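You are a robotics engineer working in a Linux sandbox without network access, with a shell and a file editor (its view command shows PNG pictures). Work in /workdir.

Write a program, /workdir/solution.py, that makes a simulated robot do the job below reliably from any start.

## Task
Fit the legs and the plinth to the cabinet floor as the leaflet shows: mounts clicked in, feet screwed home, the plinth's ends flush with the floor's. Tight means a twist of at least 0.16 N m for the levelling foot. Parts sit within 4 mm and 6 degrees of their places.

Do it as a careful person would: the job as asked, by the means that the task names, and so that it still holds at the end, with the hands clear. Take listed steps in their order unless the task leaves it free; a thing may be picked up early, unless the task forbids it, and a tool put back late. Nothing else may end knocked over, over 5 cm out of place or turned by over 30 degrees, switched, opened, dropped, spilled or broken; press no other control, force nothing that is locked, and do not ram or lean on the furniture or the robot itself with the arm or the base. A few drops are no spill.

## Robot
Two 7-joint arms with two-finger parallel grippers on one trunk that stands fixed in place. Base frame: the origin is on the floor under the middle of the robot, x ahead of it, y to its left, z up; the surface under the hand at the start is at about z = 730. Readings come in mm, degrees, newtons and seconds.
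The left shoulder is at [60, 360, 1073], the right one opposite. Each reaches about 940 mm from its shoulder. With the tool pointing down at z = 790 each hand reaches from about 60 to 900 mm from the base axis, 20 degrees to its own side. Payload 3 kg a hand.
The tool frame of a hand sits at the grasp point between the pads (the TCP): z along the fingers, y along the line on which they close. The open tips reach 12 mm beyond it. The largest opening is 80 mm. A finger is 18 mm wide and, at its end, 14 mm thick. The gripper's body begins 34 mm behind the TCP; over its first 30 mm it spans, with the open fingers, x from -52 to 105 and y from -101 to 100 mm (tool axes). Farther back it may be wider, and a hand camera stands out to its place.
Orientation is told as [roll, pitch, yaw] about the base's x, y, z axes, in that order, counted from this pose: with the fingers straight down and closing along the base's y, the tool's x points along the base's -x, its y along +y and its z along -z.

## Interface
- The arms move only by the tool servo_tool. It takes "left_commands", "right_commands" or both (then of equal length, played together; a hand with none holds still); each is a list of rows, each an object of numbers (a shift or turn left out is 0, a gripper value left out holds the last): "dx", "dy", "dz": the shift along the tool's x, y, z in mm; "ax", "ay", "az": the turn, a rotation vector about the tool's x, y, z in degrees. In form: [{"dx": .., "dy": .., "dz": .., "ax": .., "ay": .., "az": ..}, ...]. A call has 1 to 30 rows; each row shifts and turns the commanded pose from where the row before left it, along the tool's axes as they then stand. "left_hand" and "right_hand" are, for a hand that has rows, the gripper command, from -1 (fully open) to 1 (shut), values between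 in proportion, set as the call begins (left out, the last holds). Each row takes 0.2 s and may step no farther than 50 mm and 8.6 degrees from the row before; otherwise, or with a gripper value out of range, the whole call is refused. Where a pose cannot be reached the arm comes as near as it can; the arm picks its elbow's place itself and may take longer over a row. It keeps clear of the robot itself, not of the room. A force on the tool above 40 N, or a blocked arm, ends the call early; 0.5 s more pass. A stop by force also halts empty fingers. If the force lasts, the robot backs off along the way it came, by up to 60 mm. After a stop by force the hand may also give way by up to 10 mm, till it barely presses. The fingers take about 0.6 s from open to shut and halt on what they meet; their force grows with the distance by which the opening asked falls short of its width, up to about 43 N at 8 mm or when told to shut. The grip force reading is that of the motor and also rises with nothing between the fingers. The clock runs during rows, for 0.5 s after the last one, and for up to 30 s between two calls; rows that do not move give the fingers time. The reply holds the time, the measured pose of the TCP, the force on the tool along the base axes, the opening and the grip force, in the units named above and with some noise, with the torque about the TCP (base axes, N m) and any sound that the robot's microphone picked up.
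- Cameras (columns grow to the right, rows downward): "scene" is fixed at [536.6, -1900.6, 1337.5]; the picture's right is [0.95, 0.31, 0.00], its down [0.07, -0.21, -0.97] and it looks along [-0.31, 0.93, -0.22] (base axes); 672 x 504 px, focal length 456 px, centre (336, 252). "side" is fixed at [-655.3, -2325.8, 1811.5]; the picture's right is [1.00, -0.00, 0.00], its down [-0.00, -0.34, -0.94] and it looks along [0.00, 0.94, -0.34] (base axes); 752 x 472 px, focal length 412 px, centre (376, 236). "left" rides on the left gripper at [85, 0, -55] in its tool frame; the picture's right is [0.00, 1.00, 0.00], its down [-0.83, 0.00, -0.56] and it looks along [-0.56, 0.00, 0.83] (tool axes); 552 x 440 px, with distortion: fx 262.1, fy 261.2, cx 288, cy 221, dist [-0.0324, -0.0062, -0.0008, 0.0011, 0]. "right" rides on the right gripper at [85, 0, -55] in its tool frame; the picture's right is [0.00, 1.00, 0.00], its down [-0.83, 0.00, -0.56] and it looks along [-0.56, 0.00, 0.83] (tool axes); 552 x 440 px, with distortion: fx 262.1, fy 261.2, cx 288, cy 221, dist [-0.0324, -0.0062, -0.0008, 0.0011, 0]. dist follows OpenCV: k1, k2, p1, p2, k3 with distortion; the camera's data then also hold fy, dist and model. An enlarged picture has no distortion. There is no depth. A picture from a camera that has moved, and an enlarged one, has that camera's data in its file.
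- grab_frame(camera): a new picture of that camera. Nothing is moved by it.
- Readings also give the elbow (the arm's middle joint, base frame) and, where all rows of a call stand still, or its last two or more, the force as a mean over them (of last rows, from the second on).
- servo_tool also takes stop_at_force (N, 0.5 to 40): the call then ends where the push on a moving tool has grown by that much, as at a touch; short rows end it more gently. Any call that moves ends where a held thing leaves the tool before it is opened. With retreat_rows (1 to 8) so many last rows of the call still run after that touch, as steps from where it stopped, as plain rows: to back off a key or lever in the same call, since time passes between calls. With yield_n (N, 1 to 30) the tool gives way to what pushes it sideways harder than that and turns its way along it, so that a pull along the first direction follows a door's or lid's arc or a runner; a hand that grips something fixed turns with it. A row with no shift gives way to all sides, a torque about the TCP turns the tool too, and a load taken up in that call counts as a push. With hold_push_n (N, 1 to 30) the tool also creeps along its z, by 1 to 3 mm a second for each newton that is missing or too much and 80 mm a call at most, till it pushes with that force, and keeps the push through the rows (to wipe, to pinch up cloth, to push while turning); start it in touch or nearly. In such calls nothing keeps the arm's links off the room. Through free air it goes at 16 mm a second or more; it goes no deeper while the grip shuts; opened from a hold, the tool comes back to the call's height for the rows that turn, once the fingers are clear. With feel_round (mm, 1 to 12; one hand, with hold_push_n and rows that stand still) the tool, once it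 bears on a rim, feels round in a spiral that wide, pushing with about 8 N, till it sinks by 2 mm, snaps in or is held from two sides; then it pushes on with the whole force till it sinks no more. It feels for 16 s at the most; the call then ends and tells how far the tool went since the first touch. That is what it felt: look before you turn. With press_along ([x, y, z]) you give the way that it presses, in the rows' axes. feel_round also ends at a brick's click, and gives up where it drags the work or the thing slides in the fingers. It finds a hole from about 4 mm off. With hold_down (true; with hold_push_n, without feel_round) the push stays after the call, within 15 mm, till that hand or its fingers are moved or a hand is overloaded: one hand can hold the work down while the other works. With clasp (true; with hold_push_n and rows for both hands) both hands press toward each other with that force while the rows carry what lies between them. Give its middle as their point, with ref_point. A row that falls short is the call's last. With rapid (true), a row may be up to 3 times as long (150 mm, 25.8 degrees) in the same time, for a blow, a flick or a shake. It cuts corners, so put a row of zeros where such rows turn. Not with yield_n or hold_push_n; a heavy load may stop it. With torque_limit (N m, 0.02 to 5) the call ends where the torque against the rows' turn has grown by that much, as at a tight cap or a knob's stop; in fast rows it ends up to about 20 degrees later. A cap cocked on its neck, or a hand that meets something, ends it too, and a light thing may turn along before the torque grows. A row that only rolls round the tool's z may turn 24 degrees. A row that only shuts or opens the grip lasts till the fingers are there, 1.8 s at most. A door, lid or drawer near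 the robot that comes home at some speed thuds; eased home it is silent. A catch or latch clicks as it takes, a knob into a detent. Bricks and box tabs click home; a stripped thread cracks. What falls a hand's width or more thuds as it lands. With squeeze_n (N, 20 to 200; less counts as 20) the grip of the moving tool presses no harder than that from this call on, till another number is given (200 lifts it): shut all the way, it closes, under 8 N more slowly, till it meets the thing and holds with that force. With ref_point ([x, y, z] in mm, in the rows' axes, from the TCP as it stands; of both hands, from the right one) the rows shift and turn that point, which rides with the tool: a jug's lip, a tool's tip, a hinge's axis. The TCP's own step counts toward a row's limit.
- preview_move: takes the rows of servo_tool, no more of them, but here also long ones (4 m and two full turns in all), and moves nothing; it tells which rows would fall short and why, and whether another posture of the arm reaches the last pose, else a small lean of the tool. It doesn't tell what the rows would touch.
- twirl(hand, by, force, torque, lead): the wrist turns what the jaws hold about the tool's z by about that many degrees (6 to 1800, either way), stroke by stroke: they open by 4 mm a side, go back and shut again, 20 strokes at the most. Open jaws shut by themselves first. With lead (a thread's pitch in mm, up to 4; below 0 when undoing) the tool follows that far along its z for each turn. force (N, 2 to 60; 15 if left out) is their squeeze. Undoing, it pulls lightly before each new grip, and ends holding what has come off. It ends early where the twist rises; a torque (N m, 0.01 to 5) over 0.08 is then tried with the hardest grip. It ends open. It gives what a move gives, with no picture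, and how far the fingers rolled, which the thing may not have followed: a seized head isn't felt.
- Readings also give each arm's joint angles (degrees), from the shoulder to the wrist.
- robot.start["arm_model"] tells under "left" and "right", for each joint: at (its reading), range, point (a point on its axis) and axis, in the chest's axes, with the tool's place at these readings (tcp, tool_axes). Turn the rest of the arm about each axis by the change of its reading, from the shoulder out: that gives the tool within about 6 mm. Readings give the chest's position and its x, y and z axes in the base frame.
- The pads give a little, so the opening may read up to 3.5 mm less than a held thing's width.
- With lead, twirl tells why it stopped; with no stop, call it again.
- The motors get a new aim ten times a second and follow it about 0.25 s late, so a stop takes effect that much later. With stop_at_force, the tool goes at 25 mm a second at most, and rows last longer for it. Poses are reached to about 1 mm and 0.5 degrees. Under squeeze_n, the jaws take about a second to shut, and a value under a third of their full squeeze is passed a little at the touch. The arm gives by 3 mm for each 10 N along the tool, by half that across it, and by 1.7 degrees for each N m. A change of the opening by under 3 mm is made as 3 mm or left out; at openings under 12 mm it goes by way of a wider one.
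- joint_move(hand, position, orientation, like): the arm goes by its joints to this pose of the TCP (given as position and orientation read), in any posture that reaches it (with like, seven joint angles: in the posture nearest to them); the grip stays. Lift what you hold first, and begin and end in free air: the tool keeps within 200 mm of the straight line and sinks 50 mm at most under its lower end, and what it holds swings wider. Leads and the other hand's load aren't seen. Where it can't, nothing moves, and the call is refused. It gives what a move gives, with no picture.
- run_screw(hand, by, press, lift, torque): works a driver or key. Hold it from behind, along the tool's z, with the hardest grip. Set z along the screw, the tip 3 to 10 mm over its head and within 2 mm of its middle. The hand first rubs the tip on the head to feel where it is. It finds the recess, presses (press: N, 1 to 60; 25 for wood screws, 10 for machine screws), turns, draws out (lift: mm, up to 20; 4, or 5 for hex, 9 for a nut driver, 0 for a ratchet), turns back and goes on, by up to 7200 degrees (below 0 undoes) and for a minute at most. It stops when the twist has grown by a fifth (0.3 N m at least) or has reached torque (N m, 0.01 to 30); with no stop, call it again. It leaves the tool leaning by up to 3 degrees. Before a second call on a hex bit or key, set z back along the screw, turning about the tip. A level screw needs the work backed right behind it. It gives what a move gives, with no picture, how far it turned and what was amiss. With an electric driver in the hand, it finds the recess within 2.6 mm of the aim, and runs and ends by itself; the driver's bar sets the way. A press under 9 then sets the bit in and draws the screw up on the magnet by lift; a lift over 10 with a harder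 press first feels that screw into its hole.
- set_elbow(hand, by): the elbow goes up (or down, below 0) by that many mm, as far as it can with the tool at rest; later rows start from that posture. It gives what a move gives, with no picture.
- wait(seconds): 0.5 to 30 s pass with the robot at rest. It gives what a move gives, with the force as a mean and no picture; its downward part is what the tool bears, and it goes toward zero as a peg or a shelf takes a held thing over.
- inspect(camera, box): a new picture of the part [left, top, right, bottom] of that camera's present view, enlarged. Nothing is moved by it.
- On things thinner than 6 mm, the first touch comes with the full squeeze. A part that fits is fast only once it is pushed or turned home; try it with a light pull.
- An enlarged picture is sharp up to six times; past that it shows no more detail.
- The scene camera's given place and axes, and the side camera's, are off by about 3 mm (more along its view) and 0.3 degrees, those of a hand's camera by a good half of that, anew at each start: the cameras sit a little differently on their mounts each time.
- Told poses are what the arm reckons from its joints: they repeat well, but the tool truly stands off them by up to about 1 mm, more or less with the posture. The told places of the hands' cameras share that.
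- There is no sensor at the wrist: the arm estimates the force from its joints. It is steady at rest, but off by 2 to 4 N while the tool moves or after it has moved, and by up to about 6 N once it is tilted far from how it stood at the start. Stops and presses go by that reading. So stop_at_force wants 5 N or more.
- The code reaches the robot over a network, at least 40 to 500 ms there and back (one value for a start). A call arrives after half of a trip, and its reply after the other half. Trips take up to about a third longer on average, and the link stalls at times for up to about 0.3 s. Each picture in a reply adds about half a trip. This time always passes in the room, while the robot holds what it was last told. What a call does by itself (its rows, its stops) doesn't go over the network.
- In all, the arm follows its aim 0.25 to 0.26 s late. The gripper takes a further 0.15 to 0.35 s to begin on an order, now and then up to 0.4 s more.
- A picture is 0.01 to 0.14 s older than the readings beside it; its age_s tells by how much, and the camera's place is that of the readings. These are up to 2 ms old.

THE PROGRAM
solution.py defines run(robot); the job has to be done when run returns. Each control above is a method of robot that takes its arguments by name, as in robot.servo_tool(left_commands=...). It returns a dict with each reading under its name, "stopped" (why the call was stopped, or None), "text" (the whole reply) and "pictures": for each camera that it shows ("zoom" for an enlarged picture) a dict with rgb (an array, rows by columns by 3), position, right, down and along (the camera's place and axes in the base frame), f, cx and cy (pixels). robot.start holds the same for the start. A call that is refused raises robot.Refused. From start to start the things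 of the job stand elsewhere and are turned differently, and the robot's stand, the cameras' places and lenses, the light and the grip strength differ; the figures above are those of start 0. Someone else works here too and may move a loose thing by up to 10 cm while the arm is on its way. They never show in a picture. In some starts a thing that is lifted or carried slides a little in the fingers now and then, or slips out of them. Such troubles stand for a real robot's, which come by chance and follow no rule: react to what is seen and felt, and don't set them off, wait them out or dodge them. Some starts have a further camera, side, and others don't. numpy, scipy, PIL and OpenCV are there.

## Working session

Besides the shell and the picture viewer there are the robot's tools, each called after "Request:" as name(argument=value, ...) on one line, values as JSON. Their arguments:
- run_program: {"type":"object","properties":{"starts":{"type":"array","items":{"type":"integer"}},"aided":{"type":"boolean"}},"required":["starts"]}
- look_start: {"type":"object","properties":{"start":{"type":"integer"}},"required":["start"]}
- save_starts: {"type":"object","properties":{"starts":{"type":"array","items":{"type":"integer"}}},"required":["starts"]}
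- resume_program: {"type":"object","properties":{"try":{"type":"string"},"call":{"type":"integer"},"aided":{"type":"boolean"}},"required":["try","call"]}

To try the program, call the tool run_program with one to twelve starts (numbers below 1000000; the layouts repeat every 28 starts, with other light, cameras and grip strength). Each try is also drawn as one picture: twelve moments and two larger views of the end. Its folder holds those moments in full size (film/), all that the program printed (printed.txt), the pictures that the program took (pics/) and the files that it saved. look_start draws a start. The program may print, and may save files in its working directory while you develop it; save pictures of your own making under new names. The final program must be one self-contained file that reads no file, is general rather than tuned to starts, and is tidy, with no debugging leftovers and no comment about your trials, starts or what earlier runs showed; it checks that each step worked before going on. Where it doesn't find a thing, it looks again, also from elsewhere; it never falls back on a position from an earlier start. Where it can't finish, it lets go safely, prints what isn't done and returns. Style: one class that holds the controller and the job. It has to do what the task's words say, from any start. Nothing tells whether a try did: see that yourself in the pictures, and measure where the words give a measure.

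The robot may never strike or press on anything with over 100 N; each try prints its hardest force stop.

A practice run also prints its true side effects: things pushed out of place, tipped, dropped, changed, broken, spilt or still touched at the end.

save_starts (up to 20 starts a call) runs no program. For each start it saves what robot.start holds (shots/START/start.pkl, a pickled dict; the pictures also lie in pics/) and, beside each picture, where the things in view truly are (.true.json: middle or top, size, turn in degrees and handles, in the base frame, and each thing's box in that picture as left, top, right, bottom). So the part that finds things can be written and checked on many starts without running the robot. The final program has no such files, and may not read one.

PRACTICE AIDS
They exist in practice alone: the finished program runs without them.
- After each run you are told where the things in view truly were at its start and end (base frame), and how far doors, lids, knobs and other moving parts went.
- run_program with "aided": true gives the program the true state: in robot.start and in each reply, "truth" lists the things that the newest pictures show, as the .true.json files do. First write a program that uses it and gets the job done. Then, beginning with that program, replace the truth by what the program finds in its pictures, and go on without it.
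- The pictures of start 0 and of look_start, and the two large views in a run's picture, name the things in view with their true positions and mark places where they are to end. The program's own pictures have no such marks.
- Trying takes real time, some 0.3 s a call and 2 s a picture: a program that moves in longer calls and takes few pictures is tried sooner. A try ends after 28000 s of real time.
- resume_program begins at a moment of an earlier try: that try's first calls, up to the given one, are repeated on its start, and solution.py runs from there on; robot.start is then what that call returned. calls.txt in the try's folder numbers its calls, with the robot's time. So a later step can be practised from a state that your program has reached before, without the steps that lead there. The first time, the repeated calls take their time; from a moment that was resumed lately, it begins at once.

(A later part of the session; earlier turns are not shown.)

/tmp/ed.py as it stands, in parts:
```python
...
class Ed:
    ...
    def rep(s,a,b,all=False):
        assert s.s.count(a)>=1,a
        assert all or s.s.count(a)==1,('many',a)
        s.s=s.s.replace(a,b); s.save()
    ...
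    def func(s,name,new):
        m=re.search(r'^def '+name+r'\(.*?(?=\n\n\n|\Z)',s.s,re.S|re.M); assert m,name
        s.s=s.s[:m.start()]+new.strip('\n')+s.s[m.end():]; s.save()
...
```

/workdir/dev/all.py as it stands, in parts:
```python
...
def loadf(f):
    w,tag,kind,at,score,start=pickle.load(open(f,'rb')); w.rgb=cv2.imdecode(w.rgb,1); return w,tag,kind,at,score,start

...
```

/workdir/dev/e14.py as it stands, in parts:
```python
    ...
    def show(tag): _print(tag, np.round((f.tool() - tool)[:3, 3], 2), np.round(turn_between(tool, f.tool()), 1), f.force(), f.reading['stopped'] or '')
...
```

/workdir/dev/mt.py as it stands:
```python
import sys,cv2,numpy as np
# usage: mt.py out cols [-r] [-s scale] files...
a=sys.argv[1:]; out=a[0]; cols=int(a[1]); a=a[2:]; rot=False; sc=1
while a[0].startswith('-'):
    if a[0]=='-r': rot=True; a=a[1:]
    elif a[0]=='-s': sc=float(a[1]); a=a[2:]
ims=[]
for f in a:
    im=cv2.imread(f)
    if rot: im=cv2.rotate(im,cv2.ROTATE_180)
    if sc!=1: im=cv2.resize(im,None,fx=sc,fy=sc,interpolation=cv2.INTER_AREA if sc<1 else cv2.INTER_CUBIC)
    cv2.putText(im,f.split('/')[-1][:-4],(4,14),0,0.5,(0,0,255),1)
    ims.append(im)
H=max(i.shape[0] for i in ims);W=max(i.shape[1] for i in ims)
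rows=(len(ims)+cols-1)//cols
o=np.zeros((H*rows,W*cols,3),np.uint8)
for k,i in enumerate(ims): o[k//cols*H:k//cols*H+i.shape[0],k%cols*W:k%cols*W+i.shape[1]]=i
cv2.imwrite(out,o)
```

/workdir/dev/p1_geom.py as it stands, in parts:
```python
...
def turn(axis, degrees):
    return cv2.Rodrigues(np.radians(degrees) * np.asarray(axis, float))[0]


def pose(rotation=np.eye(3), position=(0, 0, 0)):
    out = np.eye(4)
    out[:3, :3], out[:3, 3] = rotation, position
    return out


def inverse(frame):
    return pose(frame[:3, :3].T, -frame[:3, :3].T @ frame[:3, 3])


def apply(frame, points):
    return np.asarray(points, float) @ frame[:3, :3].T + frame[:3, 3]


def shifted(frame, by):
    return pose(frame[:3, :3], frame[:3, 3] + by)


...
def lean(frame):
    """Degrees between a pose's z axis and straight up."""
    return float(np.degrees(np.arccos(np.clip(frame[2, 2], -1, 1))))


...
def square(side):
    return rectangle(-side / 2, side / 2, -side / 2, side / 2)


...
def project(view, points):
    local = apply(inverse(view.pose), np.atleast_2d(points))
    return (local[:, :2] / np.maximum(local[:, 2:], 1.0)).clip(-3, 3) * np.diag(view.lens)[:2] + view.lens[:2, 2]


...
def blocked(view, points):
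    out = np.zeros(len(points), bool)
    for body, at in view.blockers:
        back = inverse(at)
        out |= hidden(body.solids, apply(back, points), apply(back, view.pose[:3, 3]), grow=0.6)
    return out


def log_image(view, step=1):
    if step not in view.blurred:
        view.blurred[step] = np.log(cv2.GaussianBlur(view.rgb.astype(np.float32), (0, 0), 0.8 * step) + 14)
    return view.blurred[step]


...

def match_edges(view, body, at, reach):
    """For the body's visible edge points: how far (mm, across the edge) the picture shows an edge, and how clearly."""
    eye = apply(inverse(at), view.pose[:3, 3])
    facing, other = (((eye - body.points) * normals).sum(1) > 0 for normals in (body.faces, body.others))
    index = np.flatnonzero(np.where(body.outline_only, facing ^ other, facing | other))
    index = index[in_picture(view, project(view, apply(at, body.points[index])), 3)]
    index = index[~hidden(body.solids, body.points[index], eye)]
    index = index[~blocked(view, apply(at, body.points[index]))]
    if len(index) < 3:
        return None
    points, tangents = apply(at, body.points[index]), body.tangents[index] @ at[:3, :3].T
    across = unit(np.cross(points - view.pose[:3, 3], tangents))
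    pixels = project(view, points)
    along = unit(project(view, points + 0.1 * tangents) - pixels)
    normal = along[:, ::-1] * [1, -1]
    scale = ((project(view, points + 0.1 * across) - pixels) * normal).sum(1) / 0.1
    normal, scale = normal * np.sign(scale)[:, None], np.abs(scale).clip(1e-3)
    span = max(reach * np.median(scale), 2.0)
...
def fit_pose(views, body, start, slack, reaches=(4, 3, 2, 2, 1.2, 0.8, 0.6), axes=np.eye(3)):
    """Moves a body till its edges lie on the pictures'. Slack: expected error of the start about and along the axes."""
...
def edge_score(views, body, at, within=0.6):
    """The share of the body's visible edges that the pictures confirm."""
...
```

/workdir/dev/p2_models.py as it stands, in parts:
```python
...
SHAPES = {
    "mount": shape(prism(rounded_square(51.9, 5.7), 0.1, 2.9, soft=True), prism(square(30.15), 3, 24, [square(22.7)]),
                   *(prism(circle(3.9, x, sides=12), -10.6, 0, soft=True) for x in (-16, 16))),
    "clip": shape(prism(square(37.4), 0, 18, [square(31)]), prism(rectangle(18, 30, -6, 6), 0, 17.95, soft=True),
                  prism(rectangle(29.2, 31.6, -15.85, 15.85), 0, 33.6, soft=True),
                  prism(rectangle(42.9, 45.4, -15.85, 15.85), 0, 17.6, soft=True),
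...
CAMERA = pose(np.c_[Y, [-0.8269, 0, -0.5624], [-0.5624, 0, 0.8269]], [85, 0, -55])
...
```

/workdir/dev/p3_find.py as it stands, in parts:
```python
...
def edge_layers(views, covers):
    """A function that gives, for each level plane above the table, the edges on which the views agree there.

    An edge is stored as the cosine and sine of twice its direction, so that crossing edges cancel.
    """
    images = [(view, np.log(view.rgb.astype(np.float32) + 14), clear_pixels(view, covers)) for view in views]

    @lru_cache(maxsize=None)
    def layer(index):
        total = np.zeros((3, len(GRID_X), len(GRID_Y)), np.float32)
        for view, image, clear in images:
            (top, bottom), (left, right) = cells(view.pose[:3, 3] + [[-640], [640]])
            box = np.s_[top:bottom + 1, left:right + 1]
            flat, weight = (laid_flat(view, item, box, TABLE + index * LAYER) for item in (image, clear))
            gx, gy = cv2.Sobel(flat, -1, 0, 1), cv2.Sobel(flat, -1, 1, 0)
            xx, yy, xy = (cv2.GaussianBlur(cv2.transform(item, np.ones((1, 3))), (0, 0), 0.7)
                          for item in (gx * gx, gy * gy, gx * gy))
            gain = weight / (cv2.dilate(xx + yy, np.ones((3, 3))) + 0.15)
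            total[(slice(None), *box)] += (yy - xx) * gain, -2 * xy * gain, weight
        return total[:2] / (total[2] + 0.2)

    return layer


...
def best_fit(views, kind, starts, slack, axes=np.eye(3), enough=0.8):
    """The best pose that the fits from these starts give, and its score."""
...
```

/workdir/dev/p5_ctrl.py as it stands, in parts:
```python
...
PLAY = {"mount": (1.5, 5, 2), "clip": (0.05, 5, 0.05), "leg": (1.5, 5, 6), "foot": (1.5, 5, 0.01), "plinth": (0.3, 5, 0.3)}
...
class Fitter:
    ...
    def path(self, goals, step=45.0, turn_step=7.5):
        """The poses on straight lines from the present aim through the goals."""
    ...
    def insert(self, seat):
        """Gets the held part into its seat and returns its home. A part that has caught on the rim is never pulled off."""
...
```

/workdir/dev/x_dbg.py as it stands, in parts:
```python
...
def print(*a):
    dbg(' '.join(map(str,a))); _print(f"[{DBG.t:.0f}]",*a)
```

```bash
cd /workdir && cat dev/p6_plinth.py dev/p7_work.py dev/p9_run.py dev/x_dbg.py dev/all.py dev/res.sh dev/lg.sh
```

```text
    # ------------------------------------------------------------ the plinth

    def plinth_homes(self):
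        centre = np.mean([self.fitted[seat]["mount"].pose[:3, 3] for seat in FRONT], 0)
        return [pose(self.floor.pose[:3, :3], centre) @ pose(turn(Z, yaw), (-CHANNEL, 0, PLATE + 3.1)) for yaw in (0, 180)]

    def see_plinth(self, expected):
        """The plinth's pose at the clips, by how it stands to one of them in the idle hand's pictures from the front."""
        viewer, room = OTHER[self.hand], self.room()
        along = max(SEATS[seat][1] * SIDE[viewer] for seat in FRONT) * SIDE[viewer]
        clip = self.plinth_homes()[0] @ pose(turn(Z, 180), (CHANNEL, along, -3.1))
        target = np.r_[clip[0, 3] - CHANNEL, clip[1, 3] + 20 * SIDE[viewer], (clip[2, 3] + expected[2, 3]) / 2 + 35]
        options = [(bearing / 15 + slope / 30 + away / 200, viewpoint(target, away, slope, -bearing * SIDE[viewer]))
                   for slope, bearing, away in product((35, 45, 55, 65), (22, 32, 45), (330, 400))]
        pivot = pose(position=69 * Z)
        starts = [shifted(expected, [0, dy, dz]) @ pivot @ pose(turn(X, swing)) @ inverse(pivot)
                  for swing in (0, 3, -3, 7, -7, 12, -12) for dy, dz in ((0, 0), (7, 0), (-7, 0), (0, 7), (0, -7))]
        for _ in range(3):
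            tool = min(options, key=lambda option: option[0] + self.strain(viewer, option[1])
                       + 3 * self.crowding(room, viewer, option[1], 80))[1]
            self.post_idle_hand(tool)
            wide, close = self.look(hand=viewer), self.look(target, 170, viewer)
            hands = close.blockers
            wide.blockers = close.blockers = hands + placed(self.fitted[seat]["clip"] for seat in FRONT)
            at, score = best_fit([wide, close], "plinth", starts, [5, 0.2, 0.1, 0.02, 6, 6], enough=SURE["plinth"])
            for view in (wide, close): dbg_fit(view, "plinth", "plinth", at, score, expected)  #DBG
            close.blockers = hands + [(SHAPES["plinth"], at)] + placed(thing for thing in self.assembly() if thing.kind != "clip")
            seen, sure = best_fit([close], "clip", [shifted(clip, dy * Y) for dy in (0, 3, -3)], [0.02] * 4 + [3, 3])
            dbg_fit(close, "plinth", "clip", seen, sure, clip)  #DBG
            if score > SEEN["plinth"] and sure > SEEN["clip"]:
                return shifted(at, (clip - seen)[:3, 3])
            self.setbacks.append(tool)
        raise RuntimeError("the plinth wasn't seen at its clips")

    def plinth_misses(self, at):
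        """How far the plinth stands out along the floor, and how far its higher end lies above the channel's bottom."""
        ends = apply(inverse(self.plinth_homes()[0]) @ at, [[0, -150, 0], [0, 150, 0]])
        dbg(f"plinth misses {np.round(ends - [[0, y, 0] for y in np.sign(ends[:, 1]) * 150], 1).tolist()}")  #DBG
        return ends[:, 1].mean(), ends[:, 2].max()

    def take_plinth(self):
        """Looks at the plinth from just above it and lifts it out of its stand, or out of the clips."""
        plinth, homes = self.plinth, self.plinth_homes()
        room = self.room([plinth])
        plan = self.plan(plinth, homes, 46, room=room)
        if plan:
            dbg_plan(plan)  #DBG
            self.travel(plan.hand, shifted(plan.tool, 65 * plan.back), 80)
            view = self.look()
            starts = [plinth.pose @ pose(position=across * X) for across in (0, 4, -4, 8, -8)]
            at, score = best_fit([view], "plinth", starts, [0.05, 0.05, 1, 3, 3, 0.5], enough=SURE["plinth"])
            dbg_fit(view, "stand", "plinth", at, score, plinth.pose)  #DBG
            if score < SEEN["plinth"]:
                self.setbacks.append(plan.tool)
                raise RuntimeError("the plinth isn't where it was")
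            plinth.pose, self.stand = at, self.stand if plinth.in_clips else at
            plan = self.plan(plinth, homes, 46, like=plan.tool, room=room)
        if not plan:
            return self.make_way([thing for thing in self.loose if apart(middle(thing), middle(plinth)) < 250])
        if not plinth.in_clips:
            plinth.taken = plan.tool
        self.take(plan)

    def see_held_plinth(self):
        """Updates the held plinth's pose in the hand; True if it is as expected."""
        plinth, grip = self.held, self.held.grip
        seen = inverse(self.tool()) @ self.see_plinth(self.tool() @ grip)
        swing = turn_between(grip, seen)[1]
        plinth.grip = pose(turn(Y, swing) @ grip[:3, :3], [seen[0, 3], grip[1, 3], seen[2, 3]])
        dbg(f"plinth in hand {np.round((seen - grip)[:3, 3], 1)} {np.round(turn_between(grip, seen), 1)}")  #DBG
        return distance(grip, plinth.grip) < 3 and abs(swing) < 1

    def set_plinth(self):
        """Leans the held plinth against the clips' tall backs, which lines it up with their channels, and pushes it down."""
        plinth, back = self.held, self.floor.pose[:3, 0]
        home = self.bring(self.plinth_homes(), 58)
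        for attempt in range(4):
            for _ in range(3):
                steady = self.see_held_plinth()
                goal = home @ inverse(plinth.grip)
                self.move(shifted(goal, 45 * Z - 5 * back), step=10)
                if steady:
                    break
            self.move(shifted(goal, 23 * Z - 5 * back), step=4)
            for height in (23, 8):
                self.servo(self.path([shifted(goal, height * Z + (4 + attempt) * back)], 1.5), touching=True)
                dbg(f"plinth {height} {np.round((self.tool() - goal)[:3, 3], 1)} {np.round(turn_between(goal, self.tool()), 1)} {self.force()}")  #DBG
            self.ease()
            self.press(30, 14)
            dbg(f"plinth pressed {np.round((self.tool() - goal)[:3, 3], 1)} {np.round(turn_between(goal, self.tool()), 1)} {self.force()}")  #DBG
            self.ease()
            self.check_grip()
            self.see_held_plinth()
            along, high = self.plinth_misses(self.tool() @ plinth.grip)
            if abs(along) < 2.2 and high < 3:
                plinth.pose, plinth.in_clips = shifted(home, along * self.floor.pose[:3, 1]), True
                return self.release()
            self.move(shifted(goal, 45 * Z), step=4)
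        raise RuntimeError("the plinth didn't go into its clips")

    def fit_plinth(self):
        """One try to fit the plinth, and a look whether it sits right with the hand off it."""
        plinth = self.plinth
        if plinth.in_clips:
            plinth.pose = self.see_plinth(plinth.pose)
            along, high = self.plinth_misses(plinth.pose)
            plinth.seen = abs(along) < 2.8 and high < 3.3
        if not plinth.seen:
            self.take_plinth()
            if self.held:
                self.set_plinth()
    # ------------------------------------------------------------ the whole job

    def count(self, kind):
        return sum(kind in stack for stack in self.fitted)

    def left_to_do(self):
        done = [thing.kind for thing in self.assembly() if thing.seen and thing.fast]
        left = [kind for kind, count in NEEDED.items() for _ in range(count - done.count(kind))]
        return left + ["plinth"] * (not (self.plinth and self.plinth.seen))

    def advance(self):
        """Does the next step of the job."""
        if self.upset:
            self.recover()
            self.survey()
            self.upset = False
        doubtful = [stack for stack in self.fitted if not all(thing.seen and thing.fast for thing in stack.values())]
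        kind = self.left_to_do()[0]
        if doubtful:
            self.secure(doubtful[0])
        elif kind == "plinth":
            self.fit_plinth()
        elif kind != "leg" or self.count("leg") or not self.bring_near():
            self.fit_part(kind)

    def work(self):
        """Advances till the job is done or no longer gets on; after a setback the table is surveyed again."""
        for hand in reversed(HANDS):
            self.hand = hand
            self.move(shifted(self.tool(), (PARKED[hand][2, 3] - self.tool()[2, 3]) * Z), PARKED[hand], opening=80)
        self.carry_on()

    def carry_on(self):
        least, idle = np.inf, 0
        while self.left_to_do() and idle < 22:
            idle = 0 if len(self.left_to_do()) < least else idle + 1
            least = min(least, len(self.left_to_do()))
            dbg_state(self)  #DBG
            try:
                self.advance()
            except (RuntimeError, self.robot.Refused) as trouble:
                print(f"Setback: {trouble}.")
                self.upset = True
        try:
            self.recover()
            self.travel(self.hand, PARKED[self.hand], 80)
        except (RuntimeError, self.robot.Refused) as trouble:
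            print(f"The hand couldn't be parked: {trouble}.")
        print("Not done: " + ", ".join(self.left_to_do()) if self.left_to_do() else "Done.")


def run(robot):
    Fitter(robot).work()

import pickle,time
DBG=Record(n=0,t=0.0,calls=0,truth={},t0=time.time())
def dbg(m): open('log.txt','a').write(f"[{DBG.t:5.0f}s] {m}\n")
def dbg0(m): print(f"[{DBG.t:5.0f}s] {m}",flush=True)
def ps(T): return f"{np.round(T[:3,3],1).tolist()} yaw {heading(T[:3,0]):.1f} lean {lean(T):.1f}"
def dbg_reply(s,name,a):
    r=s.reading; DBG.t=r['time']; h=s.hand
    line=f"  {name} {h} {r[h+'_position']} F{r[h+'_ft_force']} gap {r[h+'_finger_gap']} {r.get('heard') or ''} {r['stopped'] or ''}"
    with open('moves.txt','a') as o: o.write(f"{DBG.t:7.1f} {line} {r[h+'_orientation']} {[k for k in a if 'commands' not in k]}\n")
    if r.get('heard') or name=='twirl' or (r['stopped'] and 'stop_at_force' not in a): dbg(line[:200])
def dbg_state(s):
    d={k:v for k,v in vars(s).items() if k not in('robot','reading')}
    pickle.dump(d,open(f"state_{s.reading['time']:06.1f}.pkl",'wb'))
def resumed(robot,path):
    f=Fitter.__new__(Fitter); vars(f).update(pickle.load(open(path,'rb'))); f.robot=robot; f.reading=robot.start
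    for k in ('seen','in_clips'): vars(f.plinth).setdefault(k,False)
    return f
def dbg_things(s):
    dbg('floor '+ps(s.floor.pose)+' plinth '+ps(s.plinth.pose))
    dbg(' '.join(f"{t.kind}({middle(t)[0]:.0f},{middle(t)[1]:.0f},{middle(t)[2]:.0f}{',l%d'%lean(t.pose) if lean(t.pose)>5 else ''};{t.score:.2f})" for t in sorted(s.loose,key=lambda t:t.kind)))
def dbg_plan(p):
    y,t=yaw_and_tilt(p.tool); dbg(f"pick {p.thing.kind} {np.round(middle(p.thing)).tolist()} lean {lean(p.thing.pose):.0f} {p.hand} yaw {y:.0f} tilt {np.linalg.norm(t):.0f} z {p.tool[2,3]:.1f} cost {p.cost:.1f} real {time.time()-DBG.t0:.0f}")
def dbg_fit(v,tag,kind,at,score,start):
    DBG.n+=1
    im=(((v.rgb/255.)**0.6*255)).astype(np.uint8)[:,:,::-1].copy()
    f=match_edges(v,SHAPES[kind],at,1.0)
    if f:
        for p,m,c in zip(project(v,f.points),f.miss,f.clarity):
            col=(0,255,0) if abs(m)<max(0.3,f.grain) and c>0.4 else (0,0,255) if c>0.4 else (255,128,0)
            cv2.circle(im,(int(p[0]*16),int(p[1]*16)),16,col,-1,cv2.LINE_AA,4)
    cv2.putText(im,f"{tag[:20]} {kind} {score:.2f}",(4,34),0,0.6,(0,255,255),2)
    cv2.imwrite(f"f{DBG.n:03d}.jpg",im)
    w=Record(**vars(v)); w.blurred={}; w.rgb=cv2.imencode('.png',v.rgb)[1]
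    w.blockers=[(Record(solids=[Record(corners=q.corners,normals=q.normals,offsets=q.offsets) for q in b.solids]),T) for b,T in v.blockers]
    pickle.dump((w,tag,kind,at,score,start),open(f"f{DBG.n:03d}.pkl",'wb'))
    dbg(f"  f{DBG.n:03d} {tag} {kind} {score:.2f} d{np.round(apply(at,SHAPES[kind].middle)-apply(start,SHAPES[kind].middle),1).tolist()} r{np.round(turn_between(start,at),1).tolist()}")
_print=print
def print(*a):
    dbg(' '.join(map(str,a))); _print(f"[{DBG.t:.0f}]",*a)
import glob,json,pickle,time,sys
DEBUG=0
exec(compile("".join(open(f).read() for f in sorted(glob.glob("/workdir/dev/p[0-8]_*.py"))),"/workdir/solution.py","exec"))
sys.path.insert(0,'/workdir/dev')
from truth import things as true_things
KIND={'leg mount':'mount','plinth clip':'clip','cabinet leg':'leg','levelling foot':'foot','plinth board':'plinth'}
def true_parts(s):
    out=[]
    for t in true_things(s%28):
        k=KIND.get(t['name'])
        if k:
            R=turn(Z,t['yaw']-90*(k=='clip')+90*(k=='plinth')); c=np.array(t['centre'])
            out.append(Record(kind=k,centre=c,tilt=t['tilt'],pose=pose(R,c-R@SHAPES[k].middle),yaw=t['yaw']))
    return out
def load_view(f):
    d=json.load(open(f[:-4]+'.json')); d['rgb']=cv2.imread(f)[:,:,::-1].copy(); return make_view(d)
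def survey_views(run,skip=0):
    fs=sorted(f for f in glob.glob(f'/workdir/runs/{run}/pics/*.png') if ('left' in f or 'right' in f) and '/000_' not in f)[skip:skip+8]
    out=[]
    for f in fs:
        v=load_view(f); v.hand='left' if 'left' in f else 'right'
        v.blockers=[(box_body(np.vstack([finger_boxes(80),PALM_BOXES[:1]])),v.pose@inverse(CAMERA))]
        out.append(v)
    return out
def ps(T): return f"{np.round(T[:3,3],1)} yaw {heading(T[:3,0]):.1f} lean {lean(T):.1f}"
def sheet(ims,cols,out,sc=1):
    H=max(i.shape[0] for i in ims);W=max(i.shape[1] for i in ims); rows=(len(ims)+cols-1)//cols
    o=np.zeros((H*rows,W*cols,3),np.uint8)
    for k,i in enumerate(ims): o[k//cols*H:k//cols*H+i.shape[0],k%cols*W:k%cols*W+i.shape[1]]=i
    if sc!=1: o=cv2.resize(o,None,fx=sc,fy=sc,interpolation=cv2.INTER_AREA)
    cv2.imwrite(out,o)
def loadf(f):
    w,tag,kind,at,score,start=pickle.load(open(f,'rb')); w.rgb=cv2.imdecode(w.rgb,1); return w,tag,kind,at,score,start

def loadstate(run,t):
    fs=glob.glob(f'/workdir/runs/{run}/state_*.pkl'); p=min(fs,key=lambda f:abs(float(f.split('_')[-1][:-4])-t))
    f=Fitter.__new__(Fitter); vars(f).update(pickle.load(open(p,'rb'))); return f
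def dbg(*a): pass
dbg_plan=dbg_fit=dbg_state=dbg_things=dbg
#!/bin/sh
# res.sh run time : the state file at/after that time and the call to resume from
cd /workdir; python3 - "$1" "$2" <<'P'
import sys,glob
run,t=sys.argv[1],float(sys.argv[2])
fs=sorted(glob.glob(f'/workdir/runs/{run}/state_*.pkl'),key=lambda f:float(f.split('_')[-1][:-4]))
f=min(fs,key=lambda f:abs(float(f.split('_')[-1][:-4])-t)); ts=float(f.split('_')[-1][:-4])
calls=[l.split() for l in open(f'/workdir/runs/{run}/calls.txt')]
print(f, [c for c in calls if abs(float(c[1])-ts)<0.35])
P
#!/bin/sh
# lg.sh run t0 t1 : log without survey lines
awk -v a=${2:-0} -v b=${3:-99999} '{t=$0; sub(/^\[ */,"",t); t=t+0; if(t>=a && t<=b) print}' /workdir/runs/$1/log.txt | grep -v "^\[[^]]*\] \(floor\|clip(\|foot(\|leg(\|mount(\)" | sed 's/, /,/g; s/  */ /g' | cut -c1-${4:-130}
```

```bash
cd /workdir; ls runs | tail -20
```

```text
025_start0
026_start0
027_start20
028_start20
029_start0
030_start0
031_start25
032_start0
032_start1
032_start12
032_start14
032_start15
032_start19
032_start2
032_start21
032_start25
032_start3
032_start5
032_start9
033_start15
```

```bash
cd /workdir && R=runs/032_start; python3 dev/mt.py /tmp/a.png 4 -s 0.75 ${R}9/f035.jpg ${R}9/f036.jpg ${R}9/f056.jpg ${R}1/f029.jpg ${R}1/f031.jpg ${R}21/f034.jpg ${R}25/f032.jpg ${R}1/f054.jpg ${R}1/f056.jpg ${R}5/f011.jpg ${R}5/f012.jpg ${R}5/f120.jpg
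```

```text
(no output)
```

View /tmp/a.png

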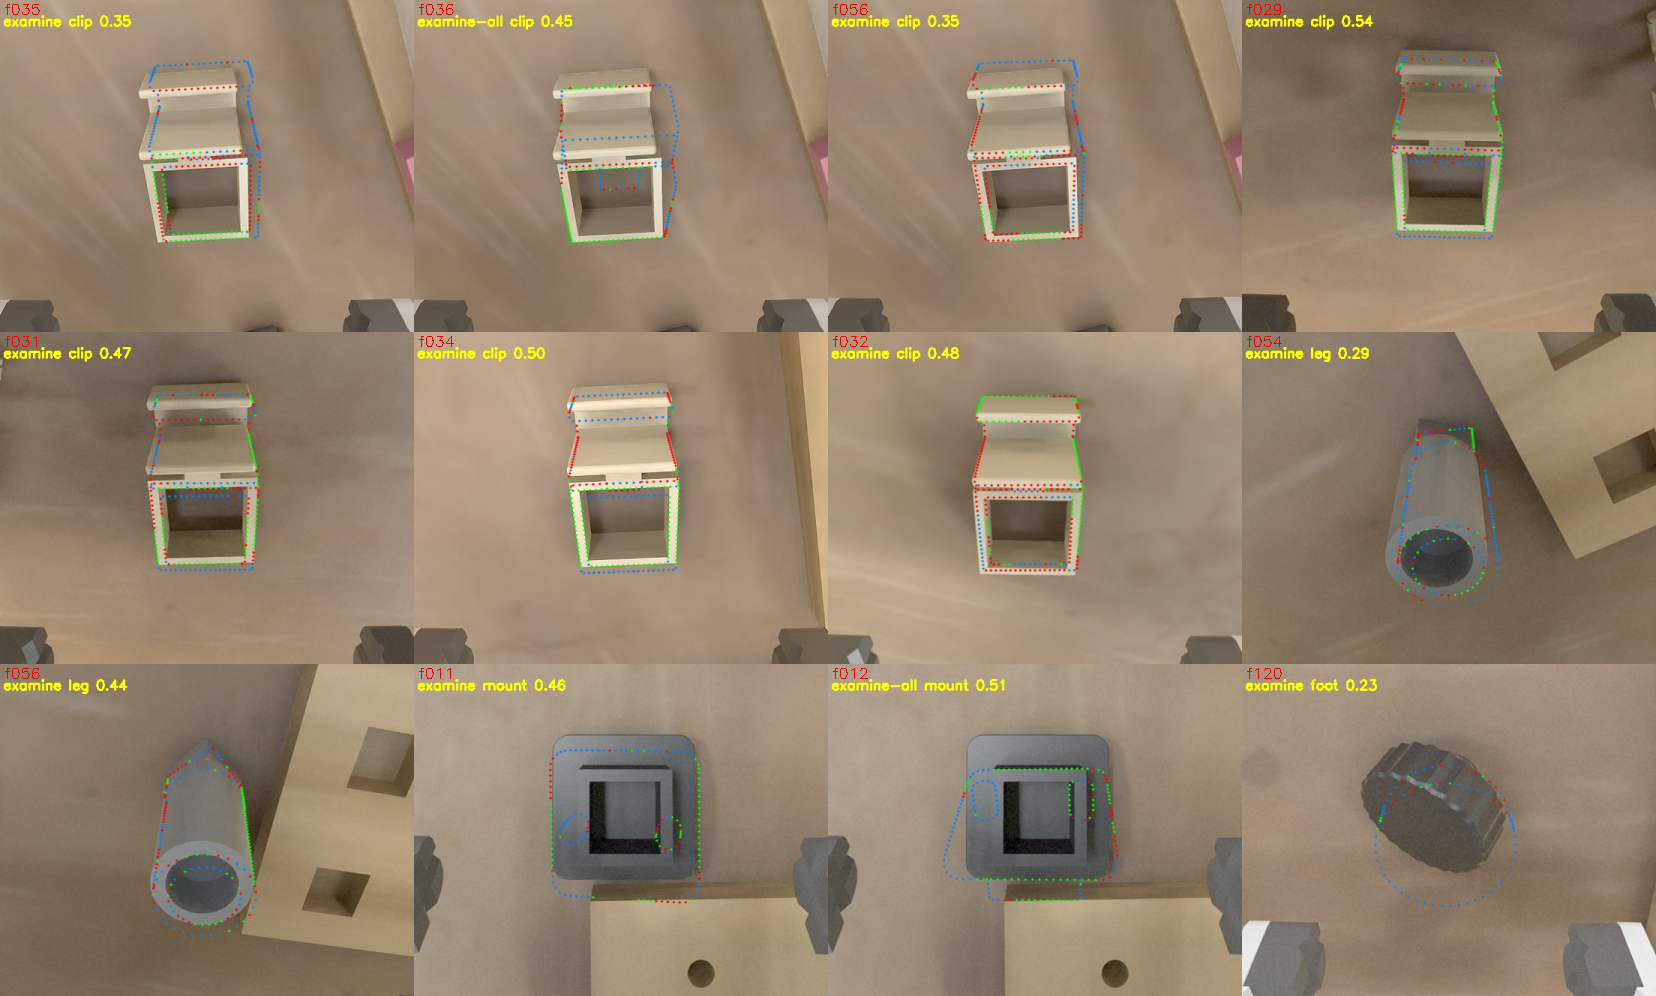

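```bash
cd /workdir && cp -r dev dev_bak_032 && cat > /tmp/ed1.py <<'E'
import sys; sys.path.insert(0,'/workdir/dev')
from ed import Ed
e=Ed('p1_geom.py')
e.rep('''def match_edges(view, body, at, reach):
    """For the body's visible edge points: how far (mm, across the edge) the picture shows an edge, and how clearly."""
    eye = apply(inverse(at), view.pose[:3, 3])
''','''def edge_marks(image, faint):
    """An image's edges as the cosine and sine of twice their direction, so that crossing edges cancel."""
    gx, gy = cv2.Sobel(image, -1, 0, 1), cv2.Sobel(image, -1, 1, 0)
    xx, yy, xy = (cv2.GaussianBlur(cv2.transform(item, np.ones((1, 3))), (0, 0), 0.7) for item in (gx * gx, gy * gy, gx * gy))
    return np.stack([yy - xx, -2 * xy]) / (cv2.dilate(xx + yy, np.ones((3, 3))) + faint)


def visible_edges(view, body, at):
    """The indices of the body's edge points that the picture should show."""
    eye = apply(inverse(at), view.pose[:3, 3])
''')
e.rep('''    index = index[~blocked(view, apply(at, body.points[index]))]
    if len(index) < 3:
''','''    return index[~blocked(view, apply(at, body.points[index]))]


def slides(view, body, starts, spread):
    """The starts, shifted to where the picture matches their edges, best first. Spread: covariance of the shift."""
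    centre = apply(starts[0], body.middle)
    rates = (project(view, centre + np.eye(3)) - project(view, centre)).T
    step = int(np.clip(0.7 * np.linalg.norm(rates, 2) + 0.5, 1, 4))
    lateral = rates @ spread @ rates.T / step ** 2
    reach = int(min(3.5 * np.sqrt(lateral.diagonal().max()) + 1, 45))
    offsets = np.mgrid[-reach:reach + 1, -reach:reach + 1][::-1].transpose(1, 2, 0)
    likely = np.exp(-0.01 * (offsets @ np.linalg.inv(lateral) * offsets).sum(2))
    marks = np.pad(edge_marks(log_image(view, step)[::step, ::step].copy(), 0.04), ((0, 0), (reach,) * 2, (reach,) * 2))
    windows = np.lib.stride_tricks.sliding_window_view(marks, likely.shape, (1, 2))
    found = [(0, starts[0])]
    for start in starts:
        index = visible_edges(view, body, start)[::2]
        points = apply(start, body.points[index])
        pixels = project(view, points)
        along = project(view, points + 0.1 * body.tangents[index] @ start[:3, :3].T) - pixels
        doubled = 2 * np.arctan2(along[:, 0], along[:, 1])
        columns, rows = np.int32(pixels / step).T
        merit = np.einsum("ij,ijkl->kl", np.float32([np.cos(doubled), np.sin(doubled)]), windows[:, rows, columns])
        merit = merit * likely / (len(index) + 20)
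        peaks = (merit == ndimage.maximum_filter(merit, 5)) & (merit > 0.75 * merit.max())
        found += [(value, shifted(start, spread @ rates.T @ np.linalg.solve(lateral, offset) / step))
                  for value, offset in zip(merit[peaks], offsets[peaks])]
    return [start for _, start in sorted(found, key=lambda each: -each[0])]


def match_edges(view, body, at, reach):
    """For the body's visible edge points: how far (mm, across the edge) the picture shows an edge, and how clearly."""
    index = visible_edges(view, body, at)
    if len(index) < 3:
''')
e=Ed('p3_find.py')
e.rep('''    """A function that gives, for each level plane above the table, the edges on which the views agree there.

    An edge is stored as the cosine and sine of twice its direction, so that crossing edges cancel.
    """
''','''    """A function that gives, for each level plane above the table, the edges on which the views agree there."""
''')
e.rep('''            gx, gy = cv2.Sobel(flat, -1, 0, 1), cv2.Sobel(flat, -1, 1, 0)
            xx, yy, xy = (cv2.GaussianBlur(cv2.transform(item, np.ones((1, 3))), (0, 0), 0.7)
                          for item in (gx * gx, gy * gy, gx * gy))
            gain = weight / (cv2.dilate(xx + yy, np.ones((3, 3))) + 0.15)
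            total[(slice(None), *box)] += (yy - xx) * gain, -2 * xy * gain, weight
''','''            total[(slice(None), *box)] += *edge_marks(flat, 0.15) * weight, weight
''')
e.func('best_fit','''def best_fit(views, kind, starts, slack, axes=np.eye(3), enough=0.85, tries=8):
    """The best pose, and its score, that the fits give from where these starts match the last of the pictures."""
    body, best = SHAPES[kind], (starts[0], 0.0)
    for start in slides(views[-1], body, starts, axes * np.square(slack[3:]) @ axes.T)[:tries]:
        at = fit_pose(views, body, start, slack, (2.5, 2, 1.5, 1.2, 0.8, 0.6), axes)
        best = max(best, (at, edge_score(views, body, at)), key=lambda fit: fit[1])
        if best[1] > enough:
            break
    return best
''')
E
python3 /tmp/ed1.py; cat dev/ed.py | head -30
cat > dev/t_fit.py <<'E'
exec(open('/workdir/dev/all.py').read())
import multiprocessing as mp
cv2.setNumThreads(1)
def one(f):
    v,tag,kind,at,score,start=loadf(f)
    t=time.time()
    if tag=='examine':
        upright=lean(start)<5
        starts=[pose(turn(Z,spin)@start[:3,:3],(0,0,0)) for spin in (range(0,90,15) if kind=='leg' and upright else (0,5,-5,10,-10))]
        starts=[shifted(s,apply(start,SHAPES[kind].middle)-apply(s,SHAPES[kind].middle)) for s in starts]
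        a,s=best_fit([v],kind,starts,[0.5,0.5,10,4,4,1.5] if upright else [8,8,10,4,4,2])
    elif tag=='seat':
        a,s=best_fit([v],kind,[start],[0.05,0.05,0.3,3,3,3] if kind=='floor' else [0.3,0.3,0.5,3,3,3])
    elif tag in('held','line'):
        ax=(v.pose@inverse(CAMERA))[:3,:3]
        if tag=='line': return None
        a,s=best_fit([v],kind,[start],[*PLAY[kind],4,2,4],ax)
    else: return None
    return f,tag,kind,score,s,np.linalg.norm(apply(a,SHAPES[kind].middle)-apply(at,SHAPES[kind].middle)),time.time()-t
if __name__=='__main__':
    fs=sorted(glob.glob('/workdir/runs/032_start*/f*.pkl'))
    with mp.Pool(2) as p: R=[r for r in p.map(one,fs,8) if r]
    pickle.dump(R,open('/tmp/fit.pkl','wb'))
    import collections
    G=collections.defaultdict(list)
    for r in R: G[r[1],r[2]].append(r)
    for k,g in sorted(G.items()):
        o=np.array([r[3] for r in g]); n=np.array([r[4] for r in g])
        print(k,len(g),'old',np.round(np.percentile(o,[5,25,50]),2),'new',np.round(np.percentile(n,[5,25,50]),2),'better',(n>o+.05).sum(),'worse',(n<o-.05).sum(),'t %.2f'%np.mean([r[6] for r in g]))
    print([ (r[0][23:-4],r[1],r[2],round(r[3],2),round(r[4],2)) for r in R if r[4]<r[3]-.05][:40])
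E
export OMP_NUM_THREADS=1; time python3 dev/t_fit.py
```

```text
import re
class Ed:
    def __init__(s,p): s.p='/workdir/dev/'+p; s.s=open(s.p).read()
    def rep(s,a,b,all=False):
        assert s.s.count(a)>=1,a
        assert all or s.s.count(a)==1,('many',a)
        s.s=s.s.replace(a,b); s.save()
    def method(s,name,new):
        m=re.search(r'    def '+name+r'\(.*?(?=\n    def |\n    # -----|\Z)',s.s,re.S); assert m,name
        s.s=s.s[:m.start()]+(new.strip('\n')+'\n' if new else '')+s.s[m.end()+(0 if new else 1):]; s.save()
    def func(s,name,new):
        m=re.search(r'^def '+name+r'\(.*?(?=\n\n\n|\Z)',s.s,re.S|re.M); assert m,name
        s.s=s.s[:m.start()]+new.strip('\n')+s.s[m.end():]; s.save()
    def save(s): open(s.p,'w').write(s.s)multiprocessing.pool.RemoteTraceback: 
"""
Traceback (most recent call last):
  File "/workdir/dev/t_fit.py", line 13, in one
    a,s=best_fit([v],kind,[start],[0.05,0.05,0.3,3,3,3] if kind=='floor' else [0.3,0.3,0.5,3,3,3])
        ~~~~~~~~^^^^^^^^^^^^^^^^^^^^^^^^^^^^^^^^^^^^^^^^^^^^^^^^^^^^^^^^^^^^^^^^^^^^^^^^^^^^^^^^^^
  File "/workdir/solution.py", line 560, in best_fit
    def finger_points(gap):
                     ^^^^^^
  File "/workdir/solution.py", line 215, in slides
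    rows, best = np.arange(len(index)), merit.argmax(1)
                                       ~~~~~~~~~~~~~^^^
numpy.linalg.LinAlgError: Singular matrix
"""

The above exception was the direct cause of the following exception:

Traceback (most recent call last):
  File "/workdir/dev/t_fit.py", line 22, in <module>
    with mp.Pool(2) as p: R=[r for r in p.map(one,fs,8) if r]
                                        ~~~~~^^^^^^^^^^
numpy.linalg.LinAlgError: Singular matrix

real	0m24.868s
user	0m44.607s
sys	0m2.138s
```

```bash
cd /workdir && cat > /tmp/ed1.py <<'E'
import sys; sys.path.insert(0,'/workdir/dev')
from ed import Ed
e=Ed('p1_geom.py')
e.rep('''    centre = apply(starts[0], body.middle)
    rates =''','''    shown = body.points[visible_edges(view, body, starts[0])]
    if len(shown) < 3:
        return starts
    centre = apply(starts[0], shown.mean(0))
    rates =''')
E
python3 /tmp/ed1.py; export OMP_NUM_THREADS=1; time python3 dev/t_fit.py
```

```text
('examine', 'clip') 50 old [0.22 0.52 0.89] new [0.28 0.88 0.9 ] better 14 worse 2 t 0.08
('examine', 'foot') 59 old [0.36 0.65 0.67] new [0.41 0.67 0.69] better 16 worse 3 t 0.12
('examine', 'leg') 46 old [0.27 0.78 0.82] new [0.73 0.81 0.84] better 8 worse 0 t 0.11
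('examine', 'mount') 94 old [0.49 0.79 0.87] new [0.71 0.83 0.87] better 9 worse 1 t 0.11
('held', 'clip') 57 old [0.73 0.8  0.83] new [0.7  0.79 0.83] better 2 worse 4 t 0.03
('held', 'foot') 50 old [0.68 0.75 0.77] new [0.67 0.69 0.76] better 0 worse 9 t 0.02
('held', 'leg') 44 old [0.72 0.82 0.84] new [0.69 0.82 0.84] better 1 worse 0 t 0.02
('held', 'mount') 72 old [0.77 0.87 0.91] new [0.66 0.86 0.9 ] better 2 worse 9 t 0.02
('seat', 'floor') 56 old [0.68 0.96 0.97] new [0.67 0.95 0.97] better 1 worse 6 t 0.02
('seat', 'leg') 44 old [0.52 0.84 0.89] new [0.77 0.87 0.89] better 9 worse 2 t 0.04
('seat', 'mount') 131 old [0.26 0.48 0.85] new [0.35 0.83 0.87] better 29 worse 1 t 0.04
[('0/f111', 'held', 'mount', 0.91, 0.77), ('1/f005', 'held', 'mount', 0.9, 0.69), ('1/f012', 'seat', 'floor', 0.84, 0.67), ('1/f088', 'held', 'foot', 0.77, 0.69), ('12/f014', 'seat', 'floor', 0.97, 0.73), ('14/f004', 'held', 'mount', 0.86, 0.7), ('14/f005', 'seat', 'floor', 0.98, 0.83), ('14/f040', 'held', 'clip', 0.81, 0.73), ('14/f047', 'held', 'foot', 0.83, 0.73), ('15/f013', 'held', 'mount', 0.91, 0.73), ('15/f018', 'held', 'mount', 0.92, 0.74), ('19/f036', 'held', 'clip', 0.77, 0.7), ('19/f096', 'held', 'foot', 0.81, 0.68), ('2/f045', 'examine', 'foot', 0.71, 0.64), ('2/f046', 'held', 'foot', 0.78, 0.67), ('2/f055', 'held', 'foot', 0.76, 0.68), ('2/f058', 'held', 'foot', 0.73, 0.68), ('2/f064', 'held', 'foot', 0.75, 0.66), ('2/f066', 'examine', 'foot', 0.72, 0.63), ('21/f004', 'seat', 'floor', 0.82, 0.75), ('21/f014', 'seat', 'floor', 0.97, 0.52), ('21/f100', 'examine', 'foot', 0.72, 0.66), ('21/f118', 'held', 'foot', 0.77, 0.69), ('21/f120', 'seat', 'leg', 0.89, 0.79), ('21/f144', 'seat', 'leg', 0.85, 0.69), ('25/f003', 'held', 'mount', 0.86, 0.68), ('25/f029', 'held', 'mount', 0.86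, 0.66), ('25/f042', 'held', 'clip', 0.84, 0.66), ('25/f060', 'examine', 'clip', 0.74, 0.42), ('25/f064', 'examine', 'clip', 0.73, 0.45), ('3/f003', 'held', 'mount', 0.91, 0.68), ('3/f009', 'seat', 'floor', 0.93, 0.75), ('3/f012', 'examine', 'mount', 0.85, 0.73), ('5/f119', 'held', 'foot', 0.53, 0.47), ('9/f021', 'held', 'mount', 0.94, 0.55), ('9/f029', 'seat', 'mount', 0.84, 0.73), ('9/f038', 'held', 'clip', 0.81, 0.7)]
real	0m22.220s
user	0m42.021s
sys	0m1.701s
```

```bash
cd /workdir && for p in 12:014 21:014 9:021 25:003 25:060 3:003 1:005 2:046 3:009 21:144 25:042 3:012; do s=${p%:*}; n=${p#*:}; echo "$s $(grep "f$n " runs/032_start$s/log.txt)"; done; R=runs/032_start; python3 dev/mt.py /tmp/a.png 4 -s 0.75 ${R}12/f014.jpg ${R}21/f014.jpg ${R}9/f021.jpg ${R}25/f003.jpg ${R}25/f060.jpg ${R}2/f046.jpg ${R}21/f144.jpg ${R}3/f012.jpg
```

```text
12 [  200s]   f014 seat floor 0.97 d[4.2, -0.9, 0.8] r[-0.0, -0.0, 0.1]
21 [  163s]   f014 seat floor 0.97 d[1.7, 2.8, 0.5] r[0.0, 0.0, 0.0]
9 [  270s]   f021 held mount 0.94 d[1.4, -0.9, -5.1] r[-0.1, -2.0, -0.1]
25 [   99s]   f003 held mount 0.86 d[-1.4, -1.4, 2.1] r[-0.2, -0.1, -0.4]
25 [ 1270s]   f060 examine clip 0.74 d[3.0, 0.9, -2.1] r[0.2, -5.0, -0.2]
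3 [   91s]   f003 held mount 0.91 d[-1.3, 3.1, 3.8] r[-0.1, 0.2, -0.0]
1 [   97s]   f005 held mount 0.90 d[-0.9, -0.0, -0.6] r[5.4, -5.9, -0.5]
2 [ 1015s]   f046 held foot 0.78 d[0.7, 0.3, 1.9] r[0.1, -1.1, 0.0]
3 [  136s]   f009 seat floor 0.93 d[1.8, 2.6, 4.8] r[-0.0, -0.0, 0.1]
21 [ 1250s]   f144 seat leg 0.85 d[-3.9, 3.0, 8.0] r[-0.0, -0.1, 0.0]
25 [  629s]   f042 held clip 0.84 d[0.9, -0.1, 2.0] r[0.0, 4.7, 0.0]
3 [  164s]   f012 examine mount 0.85 d[-3.0, 0.2, 3.8] r[-0.0, -0.1, -0.0]
```

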